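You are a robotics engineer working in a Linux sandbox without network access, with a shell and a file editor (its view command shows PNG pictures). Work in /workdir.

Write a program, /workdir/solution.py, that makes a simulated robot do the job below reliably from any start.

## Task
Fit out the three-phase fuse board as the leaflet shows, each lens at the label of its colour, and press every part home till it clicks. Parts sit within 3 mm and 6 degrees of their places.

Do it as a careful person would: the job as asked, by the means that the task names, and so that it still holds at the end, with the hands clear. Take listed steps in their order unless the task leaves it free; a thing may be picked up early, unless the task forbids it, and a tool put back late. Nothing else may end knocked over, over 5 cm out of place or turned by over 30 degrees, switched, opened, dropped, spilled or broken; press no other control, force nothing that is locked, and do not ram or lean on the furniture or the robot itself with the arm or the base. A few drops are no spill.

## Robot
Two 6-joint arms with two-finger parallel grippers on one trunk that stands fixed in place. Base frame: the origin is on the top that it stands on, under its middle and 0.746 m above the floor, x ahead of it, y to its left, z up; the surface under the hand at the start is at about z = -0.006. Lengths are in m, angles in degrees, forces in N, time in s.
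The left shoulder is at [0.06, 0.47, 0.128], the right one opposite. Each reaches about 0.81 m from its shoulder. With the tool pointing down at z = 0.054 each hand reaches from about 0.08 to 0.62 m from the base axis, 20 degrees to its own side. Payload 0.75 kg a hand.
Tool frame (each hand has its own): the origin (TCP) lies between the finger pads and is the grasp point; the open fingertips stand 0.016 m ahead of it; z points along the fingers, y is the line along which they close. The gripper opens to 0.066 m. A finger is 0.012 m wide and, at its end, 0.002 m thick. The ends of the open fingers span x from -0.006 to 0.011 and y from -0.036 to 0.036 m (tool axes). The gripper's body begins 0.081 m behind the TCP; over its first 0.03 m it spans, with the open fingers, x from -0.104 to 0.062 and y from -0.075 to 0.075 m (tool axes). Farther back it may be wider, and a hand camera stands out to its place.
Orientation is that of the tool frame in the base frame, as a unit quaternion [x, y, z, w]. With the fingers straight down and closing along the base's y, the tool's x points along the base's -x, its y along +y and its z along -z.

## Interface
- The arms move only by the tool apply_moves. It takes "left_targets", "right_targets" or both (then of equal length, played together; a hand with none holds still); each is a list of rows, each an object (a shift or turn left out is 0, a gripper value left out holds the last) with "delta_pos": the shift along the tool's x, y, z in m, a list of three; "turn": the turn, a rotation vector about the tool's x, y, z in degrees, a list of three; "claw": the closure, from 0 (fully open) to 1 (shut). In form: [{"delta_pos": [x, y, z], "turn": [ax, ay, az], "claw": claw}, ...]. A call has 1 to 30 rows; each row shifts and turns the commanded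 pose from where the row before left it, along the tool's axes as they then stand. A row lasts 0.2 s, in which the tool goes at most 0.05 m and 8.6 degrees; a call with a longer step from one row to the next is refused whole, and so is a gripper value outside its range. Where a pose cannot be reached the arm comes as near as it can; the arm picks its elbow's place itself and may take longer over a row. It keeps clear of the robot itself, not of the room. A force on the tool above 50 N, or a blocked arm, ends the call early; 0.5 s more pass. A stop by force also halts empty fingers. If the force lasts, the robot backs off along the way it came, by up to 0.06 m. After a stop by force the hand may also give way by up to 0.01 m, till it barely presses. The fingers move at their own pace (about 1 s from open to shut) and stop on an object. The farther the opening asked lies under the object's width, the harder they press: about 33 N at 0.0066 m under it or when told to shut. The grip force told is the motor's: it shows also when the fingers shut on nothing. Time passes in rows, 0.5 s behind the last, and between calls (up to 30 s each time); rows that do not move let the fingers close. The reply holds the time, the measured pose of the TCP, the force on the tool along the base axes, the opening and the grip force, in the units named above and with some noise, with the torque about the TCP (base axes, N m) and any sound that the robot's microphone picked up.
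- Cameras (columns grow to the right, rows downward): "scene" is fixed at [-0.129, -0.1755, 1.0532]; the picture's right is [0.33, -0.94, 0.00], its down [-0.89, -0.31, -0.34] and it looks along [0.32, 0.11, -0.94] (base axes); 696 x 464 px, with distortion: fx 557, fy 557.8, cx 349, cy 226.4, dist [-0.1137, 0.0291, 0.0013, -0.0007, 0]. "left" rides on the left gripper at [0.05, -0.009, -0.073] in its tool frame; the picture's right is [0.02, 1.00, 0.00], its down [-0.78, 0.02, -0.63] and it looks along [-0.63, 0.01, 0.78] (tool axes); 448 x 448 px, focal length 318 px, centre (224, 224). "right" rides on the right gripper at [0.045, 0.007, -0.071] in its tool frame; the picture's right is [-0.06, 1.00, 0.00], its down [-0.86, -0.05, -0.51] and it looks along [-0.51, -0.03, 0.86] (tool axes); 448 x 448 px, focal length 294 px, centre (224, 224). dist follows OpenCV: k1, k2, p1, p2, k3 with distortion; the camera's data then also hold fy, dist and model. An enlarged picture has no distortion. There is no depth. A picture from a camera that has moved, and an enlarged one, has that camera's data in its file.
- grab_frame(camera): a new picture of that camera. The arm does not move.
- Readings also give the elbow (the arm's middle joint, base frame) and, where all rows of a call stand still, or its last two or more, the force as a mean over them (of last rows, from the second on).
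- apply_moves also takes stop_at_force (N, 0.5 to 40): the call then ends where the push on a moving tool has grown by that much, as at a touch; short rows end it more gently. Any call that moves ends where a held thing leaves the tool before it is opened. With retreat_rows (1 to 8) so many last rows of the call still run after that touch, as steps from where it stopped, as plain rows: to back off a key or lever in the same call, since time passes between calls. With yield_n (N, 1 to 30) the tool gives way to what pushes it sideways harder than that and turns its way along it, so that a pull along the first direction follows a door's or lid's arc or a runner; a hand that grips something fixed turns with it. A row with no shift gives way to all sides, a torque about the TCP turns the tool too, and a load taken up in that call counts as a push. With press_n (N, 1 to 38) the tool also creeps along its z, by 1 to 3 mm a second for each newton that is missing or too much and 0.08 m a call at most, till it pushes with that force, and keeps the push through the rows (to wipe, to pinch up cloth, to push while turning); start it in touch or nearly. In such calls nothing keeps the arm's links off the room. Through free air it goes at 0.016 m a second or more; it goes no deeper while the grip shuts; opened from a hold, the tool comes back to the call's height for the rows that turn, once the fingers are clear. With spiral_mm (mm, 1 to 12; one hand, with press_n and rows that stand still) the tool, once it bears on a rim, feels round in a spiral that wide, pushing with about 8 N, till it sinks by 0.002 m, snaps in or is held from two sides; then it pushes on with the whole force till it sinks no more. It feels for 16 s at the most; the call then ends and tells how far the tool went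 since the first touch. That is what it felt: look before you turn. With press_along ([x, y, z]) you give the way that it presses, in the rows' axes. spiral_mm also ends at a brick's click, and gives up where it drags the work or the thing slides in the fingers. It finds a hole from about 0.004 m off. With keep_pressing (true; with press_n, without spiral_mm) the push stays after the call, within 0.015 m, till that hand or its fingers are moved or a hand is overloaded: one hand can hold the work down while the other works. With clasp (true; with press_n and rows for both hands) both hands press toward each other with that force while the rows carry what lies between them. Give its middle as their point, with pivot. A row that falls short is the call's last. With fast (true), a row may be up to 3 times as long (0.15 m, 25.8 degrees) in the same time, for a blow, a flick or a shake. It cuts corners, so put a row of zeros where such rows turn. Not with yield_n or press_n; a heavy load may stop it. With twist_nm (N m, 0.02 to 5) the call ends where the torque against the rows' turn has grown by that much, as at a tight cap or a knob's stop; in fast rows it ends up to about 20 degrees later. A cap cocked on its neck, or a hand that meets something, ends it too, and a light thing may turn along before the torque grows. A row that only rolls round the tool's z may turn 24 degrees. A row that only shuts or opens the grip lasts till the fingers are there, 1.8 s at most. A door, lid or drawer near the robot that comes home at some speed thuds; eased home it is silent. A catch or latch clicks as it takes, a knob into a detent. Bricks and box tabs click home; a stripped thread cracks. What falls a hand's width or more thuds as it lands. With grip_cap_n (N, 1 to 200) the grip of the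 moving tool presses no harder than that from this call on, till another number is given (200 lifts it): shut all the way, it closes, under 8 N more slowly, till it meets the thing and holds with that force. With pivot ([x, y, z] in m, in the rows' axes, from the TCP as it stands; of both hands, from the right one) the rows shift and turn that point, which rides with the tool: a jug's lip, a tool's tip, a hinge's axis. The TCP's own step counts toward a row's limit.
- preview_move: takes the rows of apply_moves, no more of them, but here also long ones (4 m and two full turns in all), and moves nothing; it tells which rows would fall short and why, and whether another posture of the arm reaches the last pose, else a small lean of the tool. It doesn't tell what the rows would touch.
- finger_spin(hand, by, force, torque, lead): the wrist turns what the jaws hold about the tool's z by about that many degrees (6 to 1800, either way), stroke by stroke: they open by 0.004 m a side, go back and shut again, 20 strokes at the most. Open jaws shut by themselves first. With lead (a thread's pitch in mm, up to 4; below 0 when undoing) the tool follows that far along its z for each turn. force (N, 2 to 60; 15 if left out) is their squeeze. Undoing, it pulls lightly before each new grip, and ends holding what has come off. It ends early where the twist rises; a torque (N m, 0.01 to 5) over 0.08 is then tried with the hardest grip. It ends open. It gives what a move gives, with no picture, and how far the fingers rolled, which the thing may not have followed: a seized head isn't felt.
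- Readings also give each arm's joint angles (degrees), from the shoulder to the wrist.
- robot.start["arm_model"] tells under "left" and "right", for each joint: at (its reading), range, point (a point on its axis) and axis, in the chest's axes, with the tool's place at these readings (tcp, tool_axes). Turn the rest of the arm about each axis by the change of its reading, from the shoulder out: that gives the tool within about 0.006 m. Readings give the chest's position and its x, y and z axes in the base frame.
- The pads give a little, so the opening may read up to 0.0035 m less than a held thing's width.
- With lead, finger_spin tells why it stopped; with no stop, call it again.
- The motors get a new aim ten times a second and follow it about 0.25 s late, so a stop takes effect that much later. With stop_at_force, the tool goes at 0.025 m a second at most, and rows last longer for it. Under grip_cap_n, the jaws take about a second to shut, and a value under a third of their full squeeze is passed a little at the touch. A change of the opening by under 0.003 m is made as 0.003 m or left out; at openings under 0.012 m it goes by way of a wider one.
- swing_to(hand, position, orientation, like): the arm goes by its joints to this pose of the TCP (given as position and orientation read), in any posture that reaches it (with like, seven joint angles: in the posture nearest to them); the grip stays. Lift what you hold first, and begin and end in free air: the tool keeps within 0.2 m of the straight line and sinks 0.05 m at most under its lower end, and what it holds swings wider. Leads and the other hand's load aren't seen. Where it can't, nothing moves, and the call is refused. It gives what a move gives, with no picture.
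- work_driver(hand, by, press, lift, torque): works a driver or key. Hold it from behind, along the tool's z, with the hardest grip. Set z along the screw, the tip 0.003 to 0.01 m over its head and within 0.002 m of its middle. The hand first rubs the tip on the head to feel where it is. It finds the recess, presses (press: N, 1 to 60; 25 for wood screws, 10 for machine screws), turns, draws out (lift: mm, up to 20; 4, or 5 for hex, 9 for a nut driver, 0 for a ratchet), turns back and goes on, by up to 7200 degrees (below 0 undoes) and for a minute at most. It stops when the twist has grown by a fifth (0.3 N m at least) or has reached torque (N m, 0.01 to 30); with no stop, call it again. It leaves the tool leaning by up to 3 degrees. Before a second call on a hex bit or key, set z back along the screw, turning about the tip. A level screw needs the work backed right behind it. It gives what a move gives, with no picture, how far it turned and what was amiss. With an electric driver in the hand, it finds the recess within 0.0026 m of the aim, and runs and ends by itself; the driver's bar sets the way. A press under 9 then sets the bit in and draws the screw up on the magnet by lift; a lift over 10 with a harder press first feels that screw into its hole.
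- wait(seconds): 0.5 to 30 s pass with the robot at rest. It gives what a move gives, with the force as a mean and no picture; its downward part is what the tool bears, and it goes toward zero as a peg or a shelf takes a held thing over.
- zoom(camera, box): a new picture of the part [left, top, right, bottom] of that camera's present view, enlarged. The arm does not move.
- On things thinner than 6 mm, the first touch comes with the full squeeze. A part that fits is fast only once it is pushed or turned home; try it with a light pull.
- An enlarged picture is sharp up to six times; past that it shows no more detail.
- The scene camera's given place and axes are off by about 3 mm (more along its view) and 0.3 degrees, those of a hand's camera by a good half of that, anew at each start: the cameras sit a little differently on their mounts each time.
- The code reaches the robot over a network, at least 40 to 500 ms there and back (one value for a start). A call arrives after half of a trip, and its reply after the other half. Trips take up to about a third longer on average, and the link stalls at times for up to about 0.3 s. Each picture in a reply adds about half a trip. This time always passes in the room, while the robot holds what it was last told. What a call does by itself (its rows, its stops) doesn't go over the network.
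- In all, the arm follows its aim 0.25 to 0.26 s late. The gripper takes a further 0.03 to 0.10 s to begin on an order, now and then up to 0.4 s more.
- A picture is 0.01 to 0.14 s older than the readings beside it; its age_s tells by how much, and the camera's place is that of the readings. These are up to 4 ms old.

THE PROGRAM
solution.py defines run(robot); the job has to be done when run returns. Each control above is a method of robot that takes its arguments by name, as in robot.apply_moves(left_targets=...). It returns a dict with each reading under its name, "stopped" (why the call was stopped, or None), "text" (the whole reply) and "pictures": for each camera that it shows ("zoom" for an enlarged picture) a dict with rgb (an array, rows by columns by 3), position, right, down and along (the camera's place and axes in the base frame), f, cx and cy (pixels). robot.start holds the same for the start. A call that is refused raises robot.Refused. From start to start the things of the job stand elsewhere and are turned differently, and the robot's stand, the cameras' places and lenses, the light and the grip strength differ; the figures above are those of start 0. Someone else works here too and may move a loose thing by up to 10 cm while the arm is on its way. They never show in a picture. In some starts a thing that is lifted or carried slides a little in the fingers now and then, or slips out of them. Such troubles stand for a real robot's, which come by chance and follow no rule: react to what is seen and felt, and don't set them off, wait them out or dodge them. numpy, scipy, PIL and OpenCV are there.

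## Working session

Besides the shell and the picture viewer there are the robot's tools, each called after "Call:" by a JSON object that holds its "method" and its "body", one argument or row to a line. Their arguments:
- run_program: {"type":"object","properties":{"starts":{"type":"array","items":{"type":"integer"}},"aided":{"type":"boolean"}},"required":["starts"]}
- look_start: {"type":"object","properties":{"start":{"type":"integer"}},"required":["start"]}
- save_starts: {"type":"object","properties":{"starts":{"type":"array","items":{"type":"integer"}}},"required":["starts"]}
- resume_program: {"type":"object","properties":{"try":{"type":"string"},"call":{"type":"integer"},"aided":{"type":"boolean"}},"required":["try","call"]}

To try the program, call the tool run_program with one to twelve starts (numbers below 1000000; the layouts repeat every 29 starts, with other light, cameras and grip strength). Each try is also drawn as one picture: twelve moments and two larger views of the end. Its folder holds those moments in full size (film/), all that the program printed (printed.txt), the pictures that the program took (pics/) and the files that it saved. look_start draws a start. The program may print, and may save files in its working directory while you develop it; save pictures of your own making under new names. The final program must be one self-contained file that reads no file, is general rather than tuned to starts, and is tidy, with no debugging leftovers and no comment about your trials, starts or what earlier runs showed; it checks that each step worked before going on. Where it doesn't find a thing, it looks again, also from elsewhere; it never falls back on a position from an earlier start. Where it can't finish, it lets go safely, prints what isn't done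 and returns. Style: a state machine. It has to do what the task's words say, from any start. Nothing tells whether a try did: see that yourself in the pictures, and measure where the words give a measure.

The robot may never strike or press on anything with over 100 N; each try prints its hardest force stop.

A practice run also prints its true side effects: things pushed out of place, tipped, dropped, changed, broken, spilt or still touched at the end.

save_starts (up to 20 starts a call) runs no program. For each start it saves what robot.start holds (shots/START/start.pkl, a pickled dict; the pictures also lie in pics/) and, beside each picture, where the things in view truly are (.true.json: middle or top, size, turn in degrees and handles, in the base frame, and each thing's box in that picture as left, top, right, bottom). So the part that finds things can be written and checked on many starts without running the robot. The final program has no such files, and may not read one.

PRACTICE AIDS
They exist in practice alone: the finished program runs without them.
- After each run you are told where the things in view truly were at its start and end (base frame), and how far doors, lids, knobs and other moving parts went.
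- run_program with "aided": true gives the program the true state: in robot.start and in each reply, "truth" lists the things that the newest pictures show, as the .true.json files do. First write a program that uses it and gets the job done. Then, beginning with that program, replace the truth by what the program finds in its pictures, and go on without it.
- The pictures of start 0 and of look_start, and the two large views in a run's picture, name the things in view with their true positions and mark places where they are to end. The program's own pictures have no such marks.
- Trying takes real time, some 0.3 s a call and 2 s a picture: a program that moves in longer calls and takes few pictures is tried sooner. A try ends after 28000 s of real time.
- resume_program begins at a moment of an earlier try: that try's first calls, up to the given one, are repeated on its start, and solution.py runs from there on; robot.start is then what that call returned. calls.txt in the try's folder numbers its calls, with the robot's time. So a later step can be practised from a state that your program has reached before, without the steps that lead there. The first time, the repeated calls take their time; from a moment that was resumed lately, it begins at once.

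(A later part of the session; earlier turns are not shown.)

```bash
cd /workdir && cat src/h_parts.py src/i_bench.py
```

```text
# ---------------------------------------------------------------- recognising parts

def lying(tilts, step=10, turns=360):
    """Rotations of a part that is tipped about its x by these angles and then turned every way."""
    return [rot(yaw * Z) @ rot(tilt * X) for tilt in tilts for yaw in range(0, turns, step)]


RESTS = {"base": lying((0, 180), turns=180) + lying((28, 90)) + [R @ rot(90 * Y) for R in lying((0,), 15)],
         "carrier": lying((0, 180), turns=180) + lying((43, 92, 112)),
         "lamp": lying((0,), turns=1) + lying((25,), 45) + lying((70, 135), 15),
         "lens": lying((0, 180), turns=1) + lying((30, 150), 45) + lying((100,), 30)}
LEVEL_RESTS = {"base": (0, 29, 90, 180), "carrier": (0, 43, 111, 180), "lamp": (0, 70, 135), "lens": (0, 180)}
ROUND = ("lamp", "lens")
COLOURS = ("red", "yellow", "blue")


def tints(rgb):
    """Red and blue against green, and brightness, on a logarithmic scale."""
    return np.log(rgb + 12) @ np.array([[1, 0, 1 / 3], [-1, -1, 1 / 3], [0, 1, 1 / 3]], np.float32)


def colourfulness(tint):
    """How red, how yellow and how blue a tint is."""
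    red, blue = tint[..., 0], tint[..., 1]
    return np.stack([red + np.minimum(blue, 0) / 2, -blue - np.maximum(red - 0.3, 0), (blue - red) * 0.8], -1)


def strangeness(view, grounds, reach):
    """From 0 to 1 for each pixel: how unlike it is to the grounds (masks) within reach pixels of it."""
    tint = tints(cv2.GaussianBlur(view.rgb, (0, 0), 1.0))
    nearest = np.full(view.covered.shape, np.inf, np.float32)
    for mask in grounds:
        samples = tint[(mask > 0) & (view.covered == 0)][::5]
        if len(samples) < 20:
            continue
        mean, weight = np.median(samples, 0), np.diag(np.array([0.05, 0.07, 0.4]) ** -2)
        for _ in range(3):
            distances = np.sum((samples - mean) @ weight * (samples - mean), 1)
            usual = samples[distances <= max(7, np.median(distances))]
            mean, weight = usual.mean(0), inv(np.cov(usual.T) + np.diag([0.015, 0.02, 0.1]) ** 2)
        distances = np.sqrt(np.sum((tint - mean) @ weight * (tint - mean), -1))
        nearest = np.where(cv2.distanceTransform(1 - mask, cv2.DIST_L2, 3) < reach, np.minimum(nearest, distances), nearest)
    return np.where(np.isfinite(nearest) & (view.covered == 0), np.clip((nearest - 2.5) / 1.5, 0, 1), 0).astype(np.float32)


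def surface(shape, T, view):
    """Pixels that show a shape, the material at each, and for how many pixels each stands."""
    v, u = np.nonzero(grown(view.silhouette(shape, T), -2) > view.covered)
    every = len(u) // 600 + 1
    pixels = np.c_[u, v][::every]
    eye = apply(inv(T), view.T[:3, 3])
    entries = shape.hits(eye, eye + view.rays(pixels) @ T[:3, :3])
    return pixels, np.array(shape.materials)[entries.argmin(0)], every


class Sighting(Fit):
    """A part as fitted in one picture.

    score (0 to 1) tells how well its edges and colours agree, evidence how much of the picture it explains.
    """

    def __init__(self, kind, shape, T, view, prior, expected=None):
        size = view.magnification(apply(T, shape.middle))
        super().__init__(shape, T, [view], prior, (max(6, 3.3 * size), max(4, 1.7 * size), 3), expected=expected)
        self.kind, self.colour, self.score, self.evidence = kind, None, 0.0, 0.0
        pixels, materials, every = surface(shape, self.T, view)
        body = ~np.isin(materials, (BRASS, STEEL))
        if body.sum() < 30:
            return
        tint = tints(view.rgb[pixels[:, 1], pixels[:, 0]])
        usual, vivid = np.median(tint[body], 0), colourfulness(tint)
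        if kind == "lens":
            self.colour = int(colourfulness(usual).argmax())
            right = vivid[:, self.colour] > max(0.4, 0.55 * colourfulness(usual).max())
        elif kind == "lamp":
            bright = np.percentile(tint[~body, 2], 80) if np.sum(~body) > 20 else np.log(120)
            right = (vivid.max(1) < 0.5) & (~body | (tint[:, 2] < bright - 0.3))
        else:
            white = (vivid.max(1) < 0.5) & (norm(tint[:, :2] - usual[:2]) < 0.22) & (usual[2] > np.log(70))
            right = np.where(body, white, tint[:, 1] < usual[1] - 0.1)
        agreement = np.mean(right * (0.4 + 0.6 * view.strange[pixels[:, 1], pixels[:, 0]]))
        self.score = self.support * min(1.0, 0.15 + agreement)
        self.evidence = self.seen / size * (self.support - 0.55) + len(pixels) * every / size ** 2 * (agreement - 0.6) / 15
        self.agreement = agreement


def guesses(kind, shape, view, spot, ground):
    """Poses in which a part may rest near a pixel, by the edges that its outline would meet."""
    k = min(1.0, 25 * MM / shape.radius / view.magnification(view.on_level(spot, ground)))
    reach, pad = 18, 30
    windows = np.lib.stride_tricks.sliding_window_view(
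        np.pad(edge_maps(view.rgb, k), ((0, 0), (pad, pad), (pad, pad))), (2 * reach + 1,) * 2, (1, 2))

    def resting(R, pixel):
        return pose(R, view.on_level(pixel, ground - np.min((shape.hull - shape.middle) @ R[2])) - R @ shape.middle)

    found, uncovered = [], np.zeros_like(view.covered)
    for R in RESTS[kind]:
        outline = Outline(shape, resting(R, spot), view, uncovered)
        if outline.share < 0.5:
            continue
        u, v = ((outline.pixels + 0.5) * k + pad - reach).astype(int).T
        ways = bearing(outline.across)
        darker, paler = (outline.length * np.where(unlikely, 0.6, 1) for unlikely in (outline.dark, outline.pale))
        score = np.maximum(windows[ways, v, u] * np.float32(darker)[:, None, None],
                           windows[ways - BEARINGS // 2, v, u] * np.float32(paler)[:, None, None]).sum(0)
        v, u = np.unravel_index(score.argmax(), score.shape)
        found.append((score[v, u] / outline.length.sum(), round(R[2, 2], 2), resting(R, spot + (np.array([u, v]) - reach) / k)))
    found.sort(key=lambda each: -each[0])
    tilts = [tilt for _, tilt, _ in found]
    return [T for rank, (score, tilt, T) in enumerate(found)
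            if (rank < 4 or tilts[:rank].count(tilt) < 2) and score > max(0.2, 0.65 * found[0][0])]


# ---------------------------------------------------------------- the table as it is known

class Bench:
    """The board with what is fitted to it, the things round it and the loose parts.

    doubt tells for each of some places on the table how likely an unknown part lies there.
    """

    PLACES = np.array(list(itertools.product(np.arange(0.0, 0.67, 0.02), np.arange(-0.68, 0.69, 0.02), [0.01])))

    def __init__(self, arms, calibration):
        self.calibration = calibration
        self.stand = stand_shape([arm.kin.shoulder for arm in arms])
        self.leaflet = {side: shift([0.145, 0.3 * side, 0]) for side in SIDES}
        self.fitted, self.parts, self.oddities = [], [], []
        self.rebuild()
        beyond_mat = np.abs(apply(inv(self.T), self.PLACES)[:, :2]) - np.array([0.135, 0.38]) * self.scale
        self.doubt = np.exp(-(norm(np.maximum(beyond_mat, 0)) / 0.1) ** 2) + 0.03

    def rebuild(self):
        """Makes the shapes and heights anew after the calibration or the board has changed."""
        self.T, self.scale = self.calibration.board, self.calibration.scale
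        self.table = self.T @ shift(TABLE_LEVEL * self.scale * MM * Z)
        self.shapes, self.kit = part_shapes(self.scale), kit_shape(self.scale)
        self.board = board_shape(self.scale, self.fitted)
        level = self.table[2, 3]
        self.cards = [(leaflet_shape(side, margin=6), self.table @ corner) for side, corner in self.leaflet.items()]
        self.things = [(self.kit, self.T), (self.board, self.T), (self.stand, shift(level * Z)),
                       (WALLS, self.table)] + self.cards
        self.fixed = Terrain(level, self.things)

    def grounds(self, view):
        """Masks of the board, the racks, the mat, the robot's stand and the table in a picture."""
        board, warmth = view.silhouette(self.board, self.T), tints(view.rgb) @ [1, -1, 0]
        racks = view.silhouette(self.kit, self.T, only=WOOD) > board | view.covered
        racks &= warmth > max(0.25, np.median(np.r_[warmth[racks], 0]))
        layers = [board, racks, view.silhouette(self.kit, self.T),
                  view.silhouette(self.stand, shift(self.table[2, 3] * Z)), view.silhouette(TABLE, self.table, -12)]
        hidden = np.maximum.accumulate([np.max([view.silhouette(*card) for card in self.cards], 0)] + layers)
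        return [(layer > before).astype(np.uint8) for layer, before in zip(layers, hidden)]

    def find_leaflet(self, view, side):
        """Finds the corner of the leaflet on that side: the table's colour ends there."""
        mat, _, table = self.grounds(view)[2:]
        everywhere = view.silhouette(TABLE, self.table) > view.silhouette(self.kit, self.T, 8) | view.covered
        votes = (strangeness(view, [mat, table], view.size[0]) - 0.5) * everywhere
        end = leaflet_shape(side)
        corner = self.leaflet[side]
        for steps in ([shift(y * side * Y) for y in np.arange(-0.2, 0.02, 0.005)],
                      [shift(x * X) for x in np.arange(-0.02, 0.05, 0.004)],
                      [pose(rot(a * Z), y * Y) for a in range(-6, 7, 2) for y in np.arange(-0.021, 0.022, 0.003)]):
            corner = max((corner @ step for step in steps), key=lambda T: np.sum(votes * view.silhouette(end, self.table @ T)))
        self.leaflet[side] = corner
        self.rebuild()

    def seat(self, kind, column):
        """A part's place in the board's frame."""
        return shift(seat_place(kind, column) * self.scale * MM)

    def middle(self, part):
        return apply(part.T, self.shapes[part.kind].middle)

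    def clutter(self, but=None):
        return [(self.shapes[part.kind], part.T) for part in self.parts if part is not but]

    def suspect(self, place, spread, weight):
        """Notes that a part may lie about there."""
        self.doubt = self.doubt + weight * np.exp(-(norm(self.PLACES[:, :2] - place[:2]) / spread) ** 2)

    def forget(self, part):
        """Strikes a part from the list, so that it is looked for again round its last place."""
        self.parts.remove(part)
        self.suspect(self.middle(part), 0.1, 2)

    def likeliest(self, sides):
        """The place from which a look promises most, for parts that were laid out on these sides of the board."""
        open_ground = self.fixed.height(self.PLACES) < self.T[2, 3] + 0.06
        across = apply(inv(self.T), self.PLACES)[:, 1]
        doubt = self.doubt * open_ground * np.where(np.any([across * side > -0.05 for side in sides], 0), 1, 0.2)
        distances = norm(self.PLACES[::3, None] - self.PLACES)
        return self.PLACES[::3][np.argmax(np.exp(-(distances / 0.13) ** 2) @ doubt * open_ground[::3])]

    def recognise(self, view, place):
        """The part that best explains what a picture shows at a place, or None."""
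        spot, around = view.project(place), self.fixed.height(place + circle(0.014, 0, n=24), 4)
        found = []
        for kind, shape in self.shapes.items():
            for T in guesses(kind, shape, view, spot, np.percentile(around, 25)):
                sighting = Sighting(kind, shape, T, view, certainty([0.01, 0.01, 0.006], 3 if kind in ROUND else 8))
                propped = np.abs(angle(sighting.T[:3, 2], Z) - LEVEL_RESTS[kind]).min()
                sighting.evidence -= min(propped / 20, 1) * (5 if np.ptp(around) > 0.005 else 20)
                found.append(sighting)
        best = max(found, key=lambda each: each.evidence, default=None)
        if best: note('recognise', best.kind, angle(best.T[:3, 2], Z), best.score, best.evidence, best.share, place); show(view, [(self.shapes[best.kind], best.T)], 'zoom')  #D
        if best is None or best.score < 0.66 or best.evidence < 30 or best.share < 0.7:
            return None
        hull, ray = apply(best.T, self.shapes[best.kind].hull), view.rays(spot)
        rise = np.clip(0, self.fixed.depth(hull, -6), self.fixed.depth(hull, 6) + 0.004)
        best.T = shift(ray * rise / ray[2]) @ best.T
        return best

    def add(self, part):
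        """Takes a sighting into the list, in place of an older one of the same part."""
        def same(other):
            distance = norm(self.middle(other) - self.middle(part))
            return distance < 0.012 or other.kind == part.kind and distance < 0.02

        self.parts = [other for other in self.parts if not same(other)] + [part]

    def scan(self, view, focus):
        """Brings the loose parts round focus up to date from a picture, and from enlargements of what stands out in it."""
        size = view.magnification(focus)
        view.strange = strangeness(view, self.grounds(view), 10)
        view.strange[np.max([view.silhouette(*card, 3) for card in self.cards], 0) > 0] = 0
        everywhere = np.moveaxis(np.mgrid[:view.size[1], :view.size[0]][::-1], 0, -1)
        unexplained = view.strange * (norm(view.on_level(everywhere, focus[2]) - focus) < 0.22)
        unexplained[view.silhouette(print_shape(self.scale), self.T, 3 * size) > 0] = 0
        for kind, column in self.fitted:
            unexplained[view.silhouette(self.shapes[kind], self.T @ self.seat(kind, column), 6 * size) > 0] = 0
        for part in list(self.parts):
            mask = view.silhouette(self.shapes[part.kind], part.T)
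            near = norm(self.middle(part) - focus) < 0.15
            if near and mask.sum() > 500 * size ** 2 and not (mask & view.covered).any() and view.strange[mask > 0].mean() < 0.25:
                note('gone', part.kind, self.middle(part), view.strange[mask > 0].mean())  #D
                self.forget(part)
            else:
                unexplained[grown(mask, 6 * size) > 0] = 0
        show(view, self.clutter() + [(self.kit, self.T)], 'scan', unexplained)  #D
        in_view = view.free(view.project(self.PLACES), grown(view.covered, 25 * size))
        nearness = np.exp(-(norm(self.PLACES - focus) / 0.22) ** 6)
        self.doubt = self.doubt * (1 - nearness * np.where(in_view, 0.93, 0.3))
        for _ in range(14):
            blurred = cv2.GaussianBlur(unexplained, (0, 0), 6 * size)
            v, u = np.unravel_index(blurred.argmax(), blurred.shape)
            if blurred[v, u] < 0.55:
                break
            ray = view.on_level([u, v], self.table[2, 3] + np.arange(0.12, 0.009, -0.002)[:, None])
            place = ray[np.argmax(ray[:, 2] < self.fixed.height(ray) + 0.014)]
            half = min(0.06 / MM * view.magnification(place), 150)
            middle = np.clip([u, v], half + 1, view.size - half - 2)
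            close = view.arm.look([*(middle - half), *(middle + half)])
            close.strange = sample(view.strange, view.project(view.T[:3, 3] + close.rays(everywhere)))
            part = self.recognise(close, place)
            cv2.circle(unexplained, (int(u), int(v)), int((10 if part else 22) * size), 0, -1)
            if part:
                self.add(part)
                unexplained[view.silhouette(self.shapes[part.kind], part.T, 5 * size) > 0] = 0
            else:
                self.oddities.append(place)
                self.suspect(place, 0.03, 8 * 0.35 ** np.sum(norm(np.array(self.oddities) - place) < 0.04))
```

```bash
cd /workdir && cat src/j_routes.py src/c_models.py
```

```text
# ---------------------------------------------------------------- choosing grasps and routes

PAD = np.array([2.7, 0, 13]) * MM  # where a part is held between the fingers
CLEARANCE = 0.011                  # by so much the fingers open wider than a part
STANDOFF = 0.045                   # from so far back the hand looks at a part before it takes it
ROUND_ABOUT = range(-180, 180, 15)
FROM_ABOVE = range(-60, 61, 10)
FROM_BELOW = range(120, 241, 15)

# Where the pads' middle lies on the part, the axis along which they close, the width there, the
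# height that the fingertips keep above, the hand's turns about that axis, and a penalty.
HOLDS = {
    "base": [((0, 0, 13), Y, 36, 2, FROM_ABOVE, 0), ((0, 0, 19), Y, 36, 2, FROM_ABOVE, 1.5), ((0, 0, 10), Y, 36, 2, FROM_BELOW, 1)]
    + [((24 * k, 0, 14), Y, 36, 2, ROUND_ABOUT, 3) for k in SIDES]
    + [((0, 9, 12), k * Z, 24, 0, range(-45, 46, 15), 1) for k in SIDES],
    "carrier": [((0, 0, 17), Y, 18, 12, range(-40, 41, 10), 0), ((0, 0, 18), X, 50, 12.5, FROM_ABOVE, 1),
                ((0, 0, 5), Y, 30, 1.5, FROM_ABOVE, 2), ((0, 0, 5), Y, 30, 0, FROM_BELOW, 1),
                ((0, 0, 5), X, 60, 0.5, ROUND_ABOUT, 2)],
    "lamp": [((0, 0, 5), Y, 37.6, 1.5, FROM_ABOVE, 0), ((0, 0, 14), Y, 24, 10.3, range(-40, 41, 10), 0.5),
             ((0, 0, -13), Y, 21.8, -24, range(90, 271, 15), 1)],
    "lens": [((0, 0, 6.5), Y, 33.2, 2, FROM_ABOVE, 0), ((0, 0, 6.5), Y, 33.2, 0, range(75, 286, 15), 0)]}
# The tilt at which a part may be let go on the table, the tilt at which it comes to rest, and a penalty.
RELEASES = {"base": ((14, 29, 1), (29, 29, 0), (42, 29, 2)), "carrier": ((25, 43, 2), (43, 43, 0), (111, 111, 0), (130, 111, 2)),
            "lamp": ((0, 0, 0), (70, 70, 4)), "lens": ((0, 0, 0),)}
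# The height of the fingertips and their opening when they press on a part from above.
PRESSES = {"base": (24, 0), "lamp": (9, 27), "carrier": (26, 0), "lens": (23.7, 14)}
SET_DOWN_COST, HAND_OVER_COST = 8, 22


def grasps(kind, scale):
    """The tool's poses in a part's frame, with the part's width and a penalty for each."""
    found = []
    for centre, closing, width, floor, pitches, penalty in HOLDS[kind]:
        for pitch in pitches:
            approach = rot(pitch * closing) @ (-Y if closing[2] else -Z)
            R = np.c_[np.cross(closing, approach), closing, approach]
            lowest = centre[2] * scale + 4 * approach[2] - 4.75 * abs(R[2, 0])
            place = np.array(centre) * scale + max(floor * scale - lowest, 0) * Z
            found.append((pose(R, place * MM) @ shift(-PAD), width * scale * MM, penalty))
    return [np.array(column) for column in zip(*found)]


def lean(tools):
    return angle(tools[..., :3, 2], -Z)


def effort(arm, tools, openings, fixed, loose=None):
    """How awkward each of these tool poses is: infinite where it is out of reach or blocked."""
    openings = np.broadcast_to(np.minimum(openings, WIDEST), tools.shape[:-2])
    costs = np.full(openings.shape, np.inf)
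    wrists = apply(tools, -arm.kin.lengths[2] * Z) - arm.kin.shoulder
    near = (norm(wrists) < arm.kin.lengths[:2].sum()) & (wrists[..., 0] > 0.01) & (wrists[..., 2] > -0.08)
    if not near.any():
        return costs
    tools, openings = tools[near], openings[near]
    q, room = arm.joints(tools)
    gap = body_gap(arm, q)
    for beside in (shift(STANDOFF * Z) @ tools, tools @ shift(-STANDOFF * Z)):
        other, other_room = arm.joints(beside)
        room = np.minimum(np.minimum(room, other_room), 50 - np.abs(other - q).max(1))
        gap = np.minimum(gap, body_gap(arm, other))
    fingers, hand = apply(tools, finger_points(openings)), apply(tools, HAND_POINTS)
    cost = 0.3 * np.maximum(12 - room, 0) + 0.1 * np.maximum(30 - q[:, 4], 0) + np.maximum(1 - gap / 0.025, 0) ** 2 * 12
    for failure in arm.failures:
        cost += 8 * np.exp(-(norm(tools[:, :3, 3] - failure[:3, 3]) / 0.07) ** 2 - (norm(rotvec(inv(failure) @ tools)) / 30) ** 2)
    cost += np.clip(fixed.depth(fingers, 5) / 0.002, 0, 3) + np.clip(fixed.depth(hand, 18) / 0.005 + 3, 0, 3)
    if loose is not None:
        cost += np.clip(loose.depth(fingers) / 0.0012, 0, 25) + np.clip(loose.depth(fingers, 4) / 0.004, 0, 3)
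        cost += np.clip(loose.depth(hand, 12) / 0.0003 + 10, 0, 200)
    blocked = (room < 2.5) | (gap < -0.015) | (fixed.depth(fingers) > 0.001) | (fixed.depth(hand, 12) > -0.005)
    costs[near] = np.where(blocked, np.inf, cost)
    return costs


class Routes:
    """The ways by which a part of one kind gets to a seat: straight, by way of the table or by way of the other hand."""

    def __init__(self, kind, bench, arms):
        self.kind, self.bench, self.arms, self.shape = kind, bench, arms, bench.shapes[kind]
        self.holds, self.widths, self.penalties = grasps(kind, bench.scale)
        self.turns = turn(np.arange(0, 360, 15 if kind in ROUND else 180)[:, None] * Z)
        self.seats = np.array([bench.T @ bench.seat(kind, column) for column in range(3)])
        self.releases, self.rests, self.risks = self.placements()
        spins = turn(np.arange(0, 360, 90 if kind in ROUND else 180)[:, None] * Z)
        self.takers = (spins[:, None] @ self.holds).reshape(-1, 4, 4)
        self.meetings = pose([rot(a * Z) @ rot(b * X) @ rot(c * Z) for a in range(0, 360, 45) for b in range(15, 180, 30)
                              for c in range(0, 360, 30)], [0.25, 0, 0.22])
        self.putting = {arm: self.handling(arm, self.releases, self.holds, self.widths).min(1) for arm in arms}
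        self.regaining = {arm: self.handling(arm, self.rests, self.holds, self.widths).min(1) for arm in arms}
        self.taking = {arm: self.meeting(arm, self.takers) for arm in arms}
        self.clashes = self.clash(self.holds)

    def other(self, arm):
        return self.arms[1 - self.arms.index(arm)]

    def placements(self):
        """Poses in which the part can be let go on level ground, those in which it then rests, and their penalties."""
        fixed, shape = self.bench.fixed, self.shape
        spots = np.array(list(itertools.product(np.arange(0.12, 0.42, 0.02), np.arange(-0.3, 0.31, 0.025), [0])))
        margin = int(shape.radius / MM) + 6
        spots[:, 2] = fixed.height(spots, margin)
        level = spots[(spots[:, 2] - fixed.height(spots, -margin) < MM) & (spots[:, 2] < self.bench.T[2, 3] - 0.02)]
        spots = []
        for spot in level:
            if all(norm(spot - other) > 0.045 for other in spots):
                spots.append(spot)

        def resting(spot, yaw, tilt):
            R = rot(yaw * Z) @ rot(tilt * X)
            return pose(R, spot - R @ shape.middle - np.min((shape.hull - shape.middle) @ R[2]) * Z)

        found = [(resting(spot, yaw, release), resting(spot, yaw, rest), risk) for spot in spots
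                 for release, rest, risk in RELEASES[self.kind] for yaw in range(0, 360 if release else 1, 30)]
        return [np.array(column) for column in zip(*found)]

    def handling(self, arm, poses, holds, widths, loose=None):
        """The cost of taking or leaving the part in each of these poses, for each turn and hold."""
        tools = poses[:, None, None] @ self.turns[:, None] @ holds
        return effort(arm, tools, widths + CLEARANCE, self.bench.fixed, loose) + 2 * (lean(tools) / 45) ** 2

    def seating(self, arm, column, holds, widths):
        """The cost of fitting the part, for each turn and hold: the hand should stand upright and see the board."""
        tools = self.seats[column] @ self.turns[:, None] @ holds
        sight = angle((tools @ arm.mount)[..., :3, 2], -Z)
        unfit = (lean(tools) > 52) | (norm(apply(holds, PAD)[:, :2]) > 0.01)
        endways = holds[:, 0, 1] ** 2
        return (effort(arm, tools, widths + CLEARANCE, self.bench.fixed) + 10 * (lean(tools) / 45) ** 2 + 4 * endways
                + 0.25 * np.maximum(sight - 50, 0) + np.where(unfit, np.inf, 0))

    def meeting(self, arm, holds):
        """The cost of holding the part in each pose in which the hands may meet."""
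        tools = self.meetings[:, None] @ holds
        inward = -tools[..., 1, 2] * np.sign(arm.kin.shoulder[1])
        return effort(arm, tools, WIDEST, self.bench.fixed) + np.where(inward > 0.6, 2 * (lean(tools) / 90) ** 2, np.inf)

    def clash(self, holds):
        """Infinite for each pair of a giver's and a taker's hold that are in each other's way."""
        crossed = np.abs(holds[:, :3, 1] @ self.takers[:, :3, 1].T) < 0.3
        apart = norm(apply(holds, PAD)[:, None] - apply(self.takers, PAD)) > 0.021
        return np.where((crossed | apart) & (angle(holds[:, None, :3, 2], self.takers[:, :3, 2]) > 118), 0, np.inf)

    def onward(self, part, column):
        """What is left to do, as a cost: for each arm and hold, for each placement, and for each arm as a taker."""
        taken = np.zeros(len(self.rests), bool)
        for shape, T in self.bench.clutter(but=part):
            distances = norm(apply(self.rests, self.shape.middle) - apply(T, shape.middle))
            taken |= distances < shape.radius + self.shape.radius + 0.03
        holding = {arm: self.seating(arm, column, self.holds, self.widths).min(0) for arm in self.arms}
        for _ in range(4):
            lying = np.min([(self.regaining[arm] + self.penalties + holding[arm]).min(1) for arm in self.arms], 0)
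            lying = np.where(taken, np.inf, lying + self.risks + SET_DOWN_COST)
            taking = {arm: self.taking[arm] + np.resize(self.penalties + holding[arm], len(self.takers)) + HAND_OVER_COST
                      for arm in self.arms}
            for arm in self.arms:
                by_table = (self.putting[arm] + lying[:, None]).min(0)
                by_hand = self.taking[arm][:, :len(self.holds)] + (taking[self.other(arm)][:, None] + self.clashes).min(2)
                holding[arm] = np.min([holding[arm], by_table, by_hand.min(0)], 0)
        return holding, lying, taking

    def best_pick(self, part, column):
        """The cost, the arm, the part's turn, the hold and the width with which a loose part is best taken for a seat."""
        holding = self.onward(part, column)[0]
        loose = Terrain(-1, self.bench.clutter(but=part))
        costs = np.array([self.handling(arm, part.T[None], self.holds, self.widths, loose)[0] + self.penalties + holding[arm]
                          for arm in self.arms])
        arm, spin, hold = np.unravel_index(costs.argmin(), costs.shape)
        return costs.min(), self.arms[arm], self.turns[spin], self.holds[hold], self.widths[hold]

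    def still_good(self, part, arm, hold, width):
        """Whether a hold can be reached on the part as it lies."""
        return np.isfinite(effort(arm, (part.T @ hold)[None], width + CLEARANCE, self.bench.fixed)[0])

    def next_steps(self, part, column, arm, hold, width):
        """For a held part, the best way to fit it, to set it down and to hand it over, each with its cost first."""
        _, lying, taking = self.onward(part, column)
        holds, widths = hold[None], np.array([width])
        seat = self.seating(arm, column, holds, widths)
        release = self.handling(arm, self.releases, holds, widths, Terrain(-1, self.bench.clutter(but=part)))[..., 0]
        release += np.minimum(lying, 500)[:, None]
        offer = self.meeting(arm, holds) + taking[self.other(arm)] + self.clash(holds)
        spot, spin = np.unravel_index(release.argmin(), release.shape)
        meeting, taker = np.unravel_index(offer.argmin(), offer.shape)
        return ((seat.min(), self.turns[seat.argmin()]),
                (release.min(), self.releases[spot] @ self.turns[spin], self.rests[spot]),
                (offer.min(), self.meetings[meeting], self.takers[taker], self.widths[taker % len(self.widths)]))


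def best_press(bench, arms, kind, column):
    """The arm, the tool's pose in the part's frame and the opening with which to press on a part in its seat."""
    height, opening = np.array(PRESSES[kind]) * bench.scale * MM
    holds = np.array([pose(rot(yaw * Z) @ rot(pitch * Y) @ DOWN, (height + 4.75 * MM * np.sin(np.radians(abs(pitch)))) * Z)
                      for yaw in range(0, 360, 15) for pitch in range(-50, 51, 10)]) @ shift(-PAD - 4 * MM * Z)
    tools = bench.T @ bench.seat(kind, column) @ shift(0.013 * Z) @ holds
    costs = np.array([effort(arm, tools, opening, bench.fixed) + 10 * (lean(tools) / 45) ** 2 for arm in arms])
    arm, hold = np.unravel_index(costs.argmin(), costs.shape)
    return arms[arm], holds[hold], opening


# ---------------------------------------------------------------- the kit (mm, at scale 1)
# The board's frame lies in the middle of its top, x toward the labels. A part's frame lies in
# the face that it is seated on, with the board's axes once it is fitted.

COLUMNS = (72, 0, -72)
FUSE_ROW, LAMP_ROW, LABEL_ROW = -28, 52, 80.5
MAT_LEVEL, TABLE_LEVEL = -42, -54
SIDES = (-1, 1)
DOME = [(16.6 * np.cos(a), 13 + 12 * np.sin(a)) for a in np.radians([0, 15, 30, 45, 60, 75, 88])]
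SOLIDS = {
    "base": [(block(78, 36, 0, 24, radius=4, bevel=1.5), WHITE)]
    + [(lathe([(2.9, -9), (2.9, 0)], x=26 * k, n=12), BRASS) for k in SIDES],
    "lamp": [(lathe([(10.9, -24), (10.9, 0)]), BLACK), (lathe([(18.8, 0), (18.8, 8), (18, 9)]), BLACK),
             (lathe([(12, 9), (12, 16), (11, 17)]), STEEL), (lathe([(6, 17), (6, 18.5), (3.5, 21)], n=16), STEEL)],
    "carrier": [(block(60, 30, 0, 10, radius=4, bevel=1.5), WHITE), (block(50, 18, 10, 26, radius=5.5, bevel=2.3), WHITE)]
    + [(block(14, 4, -13, 0, x=20 * k), BRASS) for k in SIDES],
    "lens": [(lathe([(16.6, 0)] + DOME), GLASS)]}
MARKS = {
    "base": [(oblong(14.8, 4.8, 24, x=20 * k), HOLE, 1) for k in SIDES]
    + [(circle(3, 24, x=33 * k, n=14), BRASS, 1) for k in SIDES],
    "lamp": [(circle(11.4, 17), STEEL, 1)], "carrier": [], "lens": [(circle(12, 0), GLASS, -1)]}
SEATS = {"base": (FUSE_ROW, 0, 0), "lamp": (LAMP_ROW, 0, 0), "carrier": (FUSE_ROW, 0, 24), "lens": (LAMP_ROW, 0, 9)}
ENTRY = {"base": 9, "lamp": 24, "carrier": 13, "lens": 8}  # the height over its seat at which a part enters it


def seat_place(kind, column):
    return np.array(SEATS[kind]) + COLUMNS[column] * Y


def part_shapes(scale):
    return {kind: Shape(SOLIDS[kind], MARKS[kind], scale) for kind in SOLIDS}


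def showing(kind, place=0):
    """The solids and marks of a part that still show once it is fitted."""
    return ([(points + place, material) for points, material in SOLIDS[kind] if points[:, 2].min() >= 0],
            [(outline + place, material, side) for outline, material, side in MARKS[kind] if side > 0])


def board_shape(scale, fitted=()):
    """The board with the parts that are fitted, each given as (kind, column)."""
    solids = [(block(176, 236, MAT_LEVEL, -6, radius=4), WOOD), (block(180, 240, -6, 0, radius=6), BROWN)]
    marks = []
    for y in COLUMNS:
        marks += [(circle(11.3, 0, LAMP_ROW, y), HOLE, 1), (oblong(11, 40, 0, LABEL_ROW, y), LABEL, 1)]
        marks += [(circle(3.3, 0, FUSE_ROW + 26 * k, y, n=12), HOLE, 1) for k in SIDES]
    for kind, column in fitted:
        more_solids, more_marks = showing(kind, seat_place(kind, column))
        solids, marks = solids + more_solids, marks + more_marks
    return Shape(solids, marks, scale, spacing=2.5)


def print_shape(scale):
    """The labels and the lamps' holes on the board."""
    return Shape([(block(11, 40, -1, 0, LABEL_ROW, y), LABEL) for y in COLUMNS]
                 + [(lathe([(11.3, -1), (11.3, 0)], LAMP_ROW, y), HOLE) for y in COLUMNS], [], scale, spacing=20)


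def kit_shape(scale):
    """The mat with its racks and the blocks round the board."""
    solids = [(block(270, 760, TABLE_LEVEL, MAT_LEVEL, radius=8), GREEN)]
    for y, k in itertools.product((196, 264, 332), SIDES):
        solids += [(block(64, 5, MAT_LEVEL, MAT_LEVEL + 11, 52, y + 8.5 * k), WOOD),
                   (block(48, 5, MAT_LEVEL, MAT_LEVEL + 15, -62, y + 7.5 * k), WOOD)]
    solids += [(block(6, 196, MAT_LEVEL, MAT_LEVEL + 26, 52 + 15 * k, -260), WOOD) for k in SIDES]
    return Shape(solids + [(block(200, 260, MAT_LEVEL, MAT_LEVEL + 14), WOOD)], [], scale, spacing=5)


def leaflet_shape(side, height=290, margin=0):
    """One end of the leaflet's stand, from its front corner on."""
    ends = sorted([side * margin, -side * 260])
    return Shape([(frustum((0, -margin, 0.73 * height, *ends), (height, 0.73 * height - margin - 1, 0.73 * height, *ends)),
                   WHITE)], spacing=100)


def stand_shape(shoulders):
    """The arms' feet and the camera mast between them, from the table up."""
    solids = [(lathe([(58, 0), (58, 30)]), BLACK), (lathe([(25, 0), (25, 300)]), BLACK)]
    for x, y, _ in np.array(shoulders) / MM:
        solids += [(block(330, 220, 0, 12, x - 60, y), BLACK), (lathe([(95, 0), (90, 25)], x, y), BLACK),
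                   (lathe([(62, 0), (55, 170)], x, y), BLACK)]
    return Shape(solids, spacing=100)


TABLE = Shape([(block(780, 1380, -1, 0, -10), WOOD)], spacing=100)
WALLS = Shape([(block(200, 1800, 0, 900, 490), WHITE)] + [(block(1200, 200, 0, 900, 0, 830 * k), WHITE) for k in SIDES],
              spacing=100)


# ---------------------------------------------------------------- the gripper (mm, tool frame)

FINGER = (frustum((17, -2, 7.5, 0, 1.5), (-35, -22, 19, 5.4, 24)),
          frustum((-35, -22, 19, 5.4, 24), (-43, -25, 26.5, 6.5, 26), (-50, -26, 28, 7, 27), (-56, -24, 25, 7, 27)))


def finger_solids(opening):
    return [(points + [0, opening / MM / 2, 0]) * [1, k, 1] for points in FINGER for k in SIDES]


def finger_shape(opening):
    return Shape([(points, BLACK) for points in finger_solids(opening)], spacing=2.5)
```

```bash
cd /workdir && grep -nE "choose|PRINT|verify|set down|meet" runs/014_start28/log.txt | grep -v STATE | cut -c1-170 | sed -n 10,80p
```

```text
173:  set down [0.12 0.15 0.02] 0 1.33
176:  choose lamp 0 0 left [0.12 0.15 0.02] tilt 0 y(0,5)p0 lean 0
187:  set down [0.12 -0.05 0.02] 0 0.76
190:  choose lamp 0 0 left [0.12 -0.05 0.02] tilt 0 y(0,5)p0 lean 0
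201:  set down [0.12 -0.05 0.02] 0 2.23
204:  choose lamp 0 0 left [0.12 -0.05 0.02] tilt 0 y(0,5)p0 lean 0
232:  verify lamp True 0.66 [0.52 -0.08 0.22]
234:  choose lamp 1 0.01 right [0.35 -0.23 0.04] tilt 3.52 y(0,5)p0 lean 3.52
262:  verify lamp True 0.79 [-0.20 -0.02 0.85]
264:  choose lamp 2 0 right [0.31 -0.31 0.03] tilt 1.03 y(0,5)p0 lean 1.03
275:  set down [0.12 -0.30 0.02] 0 0.36
278:  choose lamp 2 0 right [0.12 -0.30 0.02] tilt 0 y(0,5)p0 lean 0
289:  set down [0.12 -0.30 0.02] 0 4.95
292:  choose lamp 2 0 right [0.12 -0.30 0.02] tilt 0 y(0,5)p0 lean 0
303:  set down [0.12 -0.30 0.02] 0 4.57
306:  choose lamp 2 0 right [0.12 -0.30 0.02] tilt 0 y(0,5)p0 lean 0
317:  set down [0.12 -0.30 0.02] 0 3.11
320:  choose lamp 2 0 right [0.12 -0.30 0.02] tilt 0 y(0,5)p0 lean 0
331:  set down [0.12 -0.30 0.02] 0 3.43
334:  choose lamp 2 0 right [0.12 -0.30 0.02] tilt 0 y(0,5)p0 lean 0
345:  set down [0.12 -0.30 0.02] 0 4.84
348:  choose lamp 2 0 right [0.12 -0.30 0.02] tilt 0 y(0,5)p0 lean 0
359:  set down [0.12 -0.30 0.02] 0 3.74
362:  choose lamp 2 0 right [0.12 -0.30 0.02] tilt 0 y(0,5)p0 lean 0
373:  set down [0.12 -0.30 0.02] 0 5.11
376:  choose lamp 2 0 right [0.12 -0.30 0.02] tilt 0 y(0,5)p0 lean 0
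387:  set down [0.12 -0.30 0.02] 0 4.71
390:  choose lamp 2 0 right [0.12 -0.30 0.02] tilt 0 y(0,5)p0 lean 0
401:  set down [0.12 -0.30 0.02] 0 5.45
404:  choose lamp 2 0 right [0.12 -0.30 0.02] tilt 0 y(0,5)p0 lean 0
415:  set down [0.12 -0.30 0.02] 0 2.56
418:  choose lamp 2 0 right [0.12 -0.30 0.02] tilt 0 y(0,5)p0 lean 0
429:  set down [0.12 -0.30 0.02] 0 4.64
432:  choose lamp 2 0 right [0.12 -0.30 0.02] tilt 0 y(0,5)p0 lean 0
443:  set down [0.12 -0.30 0.02] 0 1.08
446:  choose lamp 2 0 right [0.12 -0.30 0.02] tilt 0 y(0,5)p0 lean 0
457:  set down [0.12 -0.30 0.02] 0 2.82
460:  choose lamp 2 0 right [0.12 -0.30 0.02] tilt 0 y(0,5)p0 lean 0
471:  set down [0.12 -0.30 0.02] 0 5.02
474:  choose lamp 2 0 right [0.12 -0.30 0.02] tilt 0 y(0,5)p0 lean 0
485:  set down [0.12 -0.30 0.02] 0 3.04
488:  choose lamp 2 0 right [0.12 -0.30 0.02] tilt 0 y(0,5)p0 lean 0
499:  set down [0.12 -0.30 0.02] 0 4.79
502:  choose lamp 2 0 right [0.12 -0.30 0.02] tilt 0 y(0,5)p0 lean 0
513:  set down [0.12 -0.25 0.02] 0 3.06
516:  choose lamp 2 0 right [0.12 -0.25 0.02] tilt 0 y(0,5)p0 lean 0
527:  set down [0.12 -0.30 0.02] 0 1.38
530:  choose lamp 2 0 right [0.12 -0.30 0.02] tilt 0 y(0,5)p0 lean 0
541:  set down [0.12 -0.30 0.02] 0 5.07
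544:  choose lamp 2 0 right [0.12 -0.30 0.02] tilt 0 y(0,5)p0 lean 0
555:  set down [0.12 -0.30 0.02] 0 5.13
558:  choose lamp 2 0 right [0.12 -0.30 0.02] tilt 0 y(0,5)p0 lean 0
569:  set down [0.12 -0.30 0.02] 0 4.47
572:  choose lamp 2 0 right [0.12 -0.30 0.02] tilt 0 y(0,5)p0 lean 0
583:  set down [0.12 -0.30 0.02] 0 0.98
586:  choose lamp 2 0 right [0.12 -0.30 0.02] tilt 0 y(0,5)p0 lean 0
597:  set down [0.12 -0.30 0.02] 0 2.94
600:  choose lamp 2 0 right [0.12 -0.30 0.02] tilt 0 y(0,5)p0 lean 0
611:  set down [0.12 -0.30 0.02] 0 4.66
614:  choose lamp 2 0 right [0.12 -0.30 0.02] tilt 0 y(0,5)p0 lean 0
625:  set down [0.12 -0.30 0.02] 0 0.6
628:  choose lamp 2 0 right [0.12 -0.30 0.02] tilt 0 y(0,5)p0 lean 0
639:  set down [0.12 -0.30 0.02] 0 2.45
642:  choose lamp 2 0 right [0.12 -0.30 0.02] tilt 0 y(0,5)p0 lean 0
653:  set down [0.12 -0.30 0.02] 0 4.51
656:  choose lamp 2 0 right [0.12 -0.30 0.02] tilt 0 y(0,5)p0 lean 0
667:  set down [0.12 -0.30 0.02] 0 3.44
670:  choose lamp 2 0 right [0.12 -0.30 0.02] tilt 0 y(0,5)p0 lean 0
681:  set down [0.12 -0.30 0.02] 0 5.6
684:  choose lamp 2 0 right [0.12 -0.30 0.02] tilt 0 y(0,5)p0 lean 0
695:  set down [0.12 -0.30 0.02] 0 4.57
```

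```bash
cd /workdir && sed -n 158,215p runs/014_start28/log.txt | cut -c1-170; sed -n 262,292p runs/014_start28/log.txt | cut -c1-170; grep -E "  (cal|tips)" runs/014_start28/log.txt | cut -c1-200
```

```text
154 t238 STATE verify
  board 0.92 1133.7 [-0.1 1.3 -1.6] [0.49 -0.10 0.20]
  verify base True 0.94 [-0.5 0.2 1.1]
155 t238 STATE choose
  choose lamp 0 0.01 left [0.20 -0.06 0.03] tilt 2.99 y(0,5)p0 lean 2.99
155 t238 STATE approach
  refit 0.86 104.9 1 [1.1 1.2 -6.8] [-0.4 -4.3 -0.0]
157 t249 STATE grasp
  pre [-0.3 0.4 -18.8]
  at [-0.3 0.2 1.3] [-0.09 0.07 0.17] [-0.5 -4.1 2.2]
  closed 33.7 34.5
162 t257 STATE route
  hold 0.8 [1.2 -0.0 -4.3] [0.3 -1.3 -0.0] -0.75
  route inf 8 45.5
163 t257 STATE set_down
  set down [0.12 0.15 0.02] 0 1.33
  down [0.6 0.2 -3.7] [1.2 -0.7 6.9]
168 t267 STATE choose
  choose lamp 0 0 left [0.12 0.15 0.02] tilt 0 y(0,5)p0 lean 0
168 t267 STATE approach
  refit 0.87 107.8 1 [1.4 1.0 -6.2] [0.41 -0.71 0.11]
170 t271 STATE grasp
  pre [-0.3 -0.6 -19.5]
  at [-0.29 0.40 -0.45] [-0.16 0.03 -0.19] [0.9 -1.2 3.4]
  closed 33.7 34.5
175 t279 STATE route
  hold 0.82 [1.3 0.0 -2.7] [0.23 0.72 0.10] -0.75
  route inf 8 45.5
176 t279 STATE set_down
  set down [0.12 -0.05 0.02] 0 0.76
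  down [0.2 0.9 -4.3] [0.2 -1.5 3.4]
181 t290 STATE choose
  choose lamp 0 0 left [0.12 -0.05 0.02] tilt 0 y(0,5)p0 lean 0
181 t290 STATE approach
  refit 0.82 96.1 1 [0.7 0.5 -6.9] [0.4 -2.6 0.1]
183 t292 STATE grasp
  pre [0.1 0.6 -19.4]
  at [0.27 -0.33 0.06] [-0.15 -0.00 0.08] [0.5 -1.1 3.0]
  closed 33.7 34.5
188 t300 STATE route
  hold 0.84 [0.4 -0.0 -3.0] [-0.3 2.2 -0.0] -0.75
  route inf 8 45.5
189 t300 STATE set_down
  set down [0.12 -0.05 0.02] 0 2.23
  down [-0.4 -0.8 -4.9] [0.4 -0.7 2.9]
194 t309 STATE choose
  choose lamp 0 0 left [0.12 -0.05 0.02] tilt 0 y(0,5)p0 lean 0
194 t309 STATE approach
  refit 0.84 101.8 1 [-0.1 -1.1 -6.8] [-0.3 -1.7 0.1]
196 t312 STATE grasp
  pre [0.6 0.3 -19.3]
  at [0.31 -0.00 -0.85] [0.26 -0.09 -0.04] [-0.2 -1.3 3.2]
  closed 33.7 34.5
201 t319 STATE route
  hold 0.82 [-0.0 -0.0 -1.6] [-0.9 2.1 0.1] -0.75
  route 0.45 8.01 45.5
202 t319 STATE align
  hover left [-56 42 50 3 86 -50] lean 2.25
  verify lamp True 0.79 [-0.20 -0.02 0.85]
247 t372 STATE choose
  choose lamp 2 0 right [0.31 -0.31 0.03] tilt 1.03 y(0,5)p0 lean 1.03
247 t372 STATE approach
  refit 0.84 116.9 1 [-0.2 -0.8 -7.9] [-0.2 -1.7 -0.0]
249 t376 STATE grasp
  pre [-0.5 -0.2 -20.9]
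  at [-0.42 0.51 -0.12] [-0.04 -0.10 -0.12] [1.7 1.3 3.9]
  closed 33.7 34.5
254 t383 STATE route
  hold 0.82 [2.1 0.0 -4.0] [-0.10 -0.35 -0.08] -0.75
  route inf 8 44.5
255 t383 STATE set_down
  set down [0.12 -0.30 0.02] 0 0.36
  down [0.1 -0.5 -2.3] [2.0 -2.0 17.5]
260 t394 STATE choose
  choose lamp 2 0 right [0.12 -0.30 0.02] tilt 0 y(0,5)p0 lean 0
260 t394 STATE approach
  refit 0.87 122.1 1 [4.4 1.6 -9.1] [1.9 -3.6 -0.1]
262 t396 STATE grasp
  pre [-1.3 -0.1 -19.6]
  at [-0.50 0.65 -0.02] [-0.04 -0.32 -0.28] [-0.7 2.1 3.7]
  closed 33.7 34.5
267 t403 STATE route
  hold 0.91 [3.0 -0.0 -6.8] [-0.0 5.0 0.1] -0.75
  route inf 8.02 44.5
268 t403 STATE set_down
  set down [0.12 -0.30 0.02] 0 4.95
  down [0.6 0.1 -2.8] [-0.1 -1.5 14.0]
273 t413 STATE choose
  choose lamp 2 0 right [0.12 -0.30 0.02] tilt 0 y(0,5)p0 lean 0
  tips left 1 [0.1 -1.7 1.2]
  tips right 1 [-1.5 0.8 0.5]
  cal left 0.93 1 1.34 [315 -50 44] 93.3 [0.1 -0.1 -0.3 -1.6 0.6 -1.8]
  cal left 0.94 2 3.02 [315 -50 50] 92.6 [0.1 -0.4 -0.5 -1.6 1.0 -1.7]
  cal left 0.98 3 3.12 [314 -50 50] 92.0 [0.1 -0.2 -0.6 -1.7 1.1 -1.5]
  cal right 0.9 1 2.61 [316 -50 48] 91.9 [0.1 -0.3 -0.4 -1.5 -0.1 1.9]
  cal right 0.91 2 6.61 [317 -50 50] 91.7 [0.6 -0.0 -0.1 -2.7 0.2 2.6]
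  cal right 0.99 3 1.81 [317 -50 50] 91.6 [0.7 0.2 -0.2 -2.7 0.2 2.7]
```

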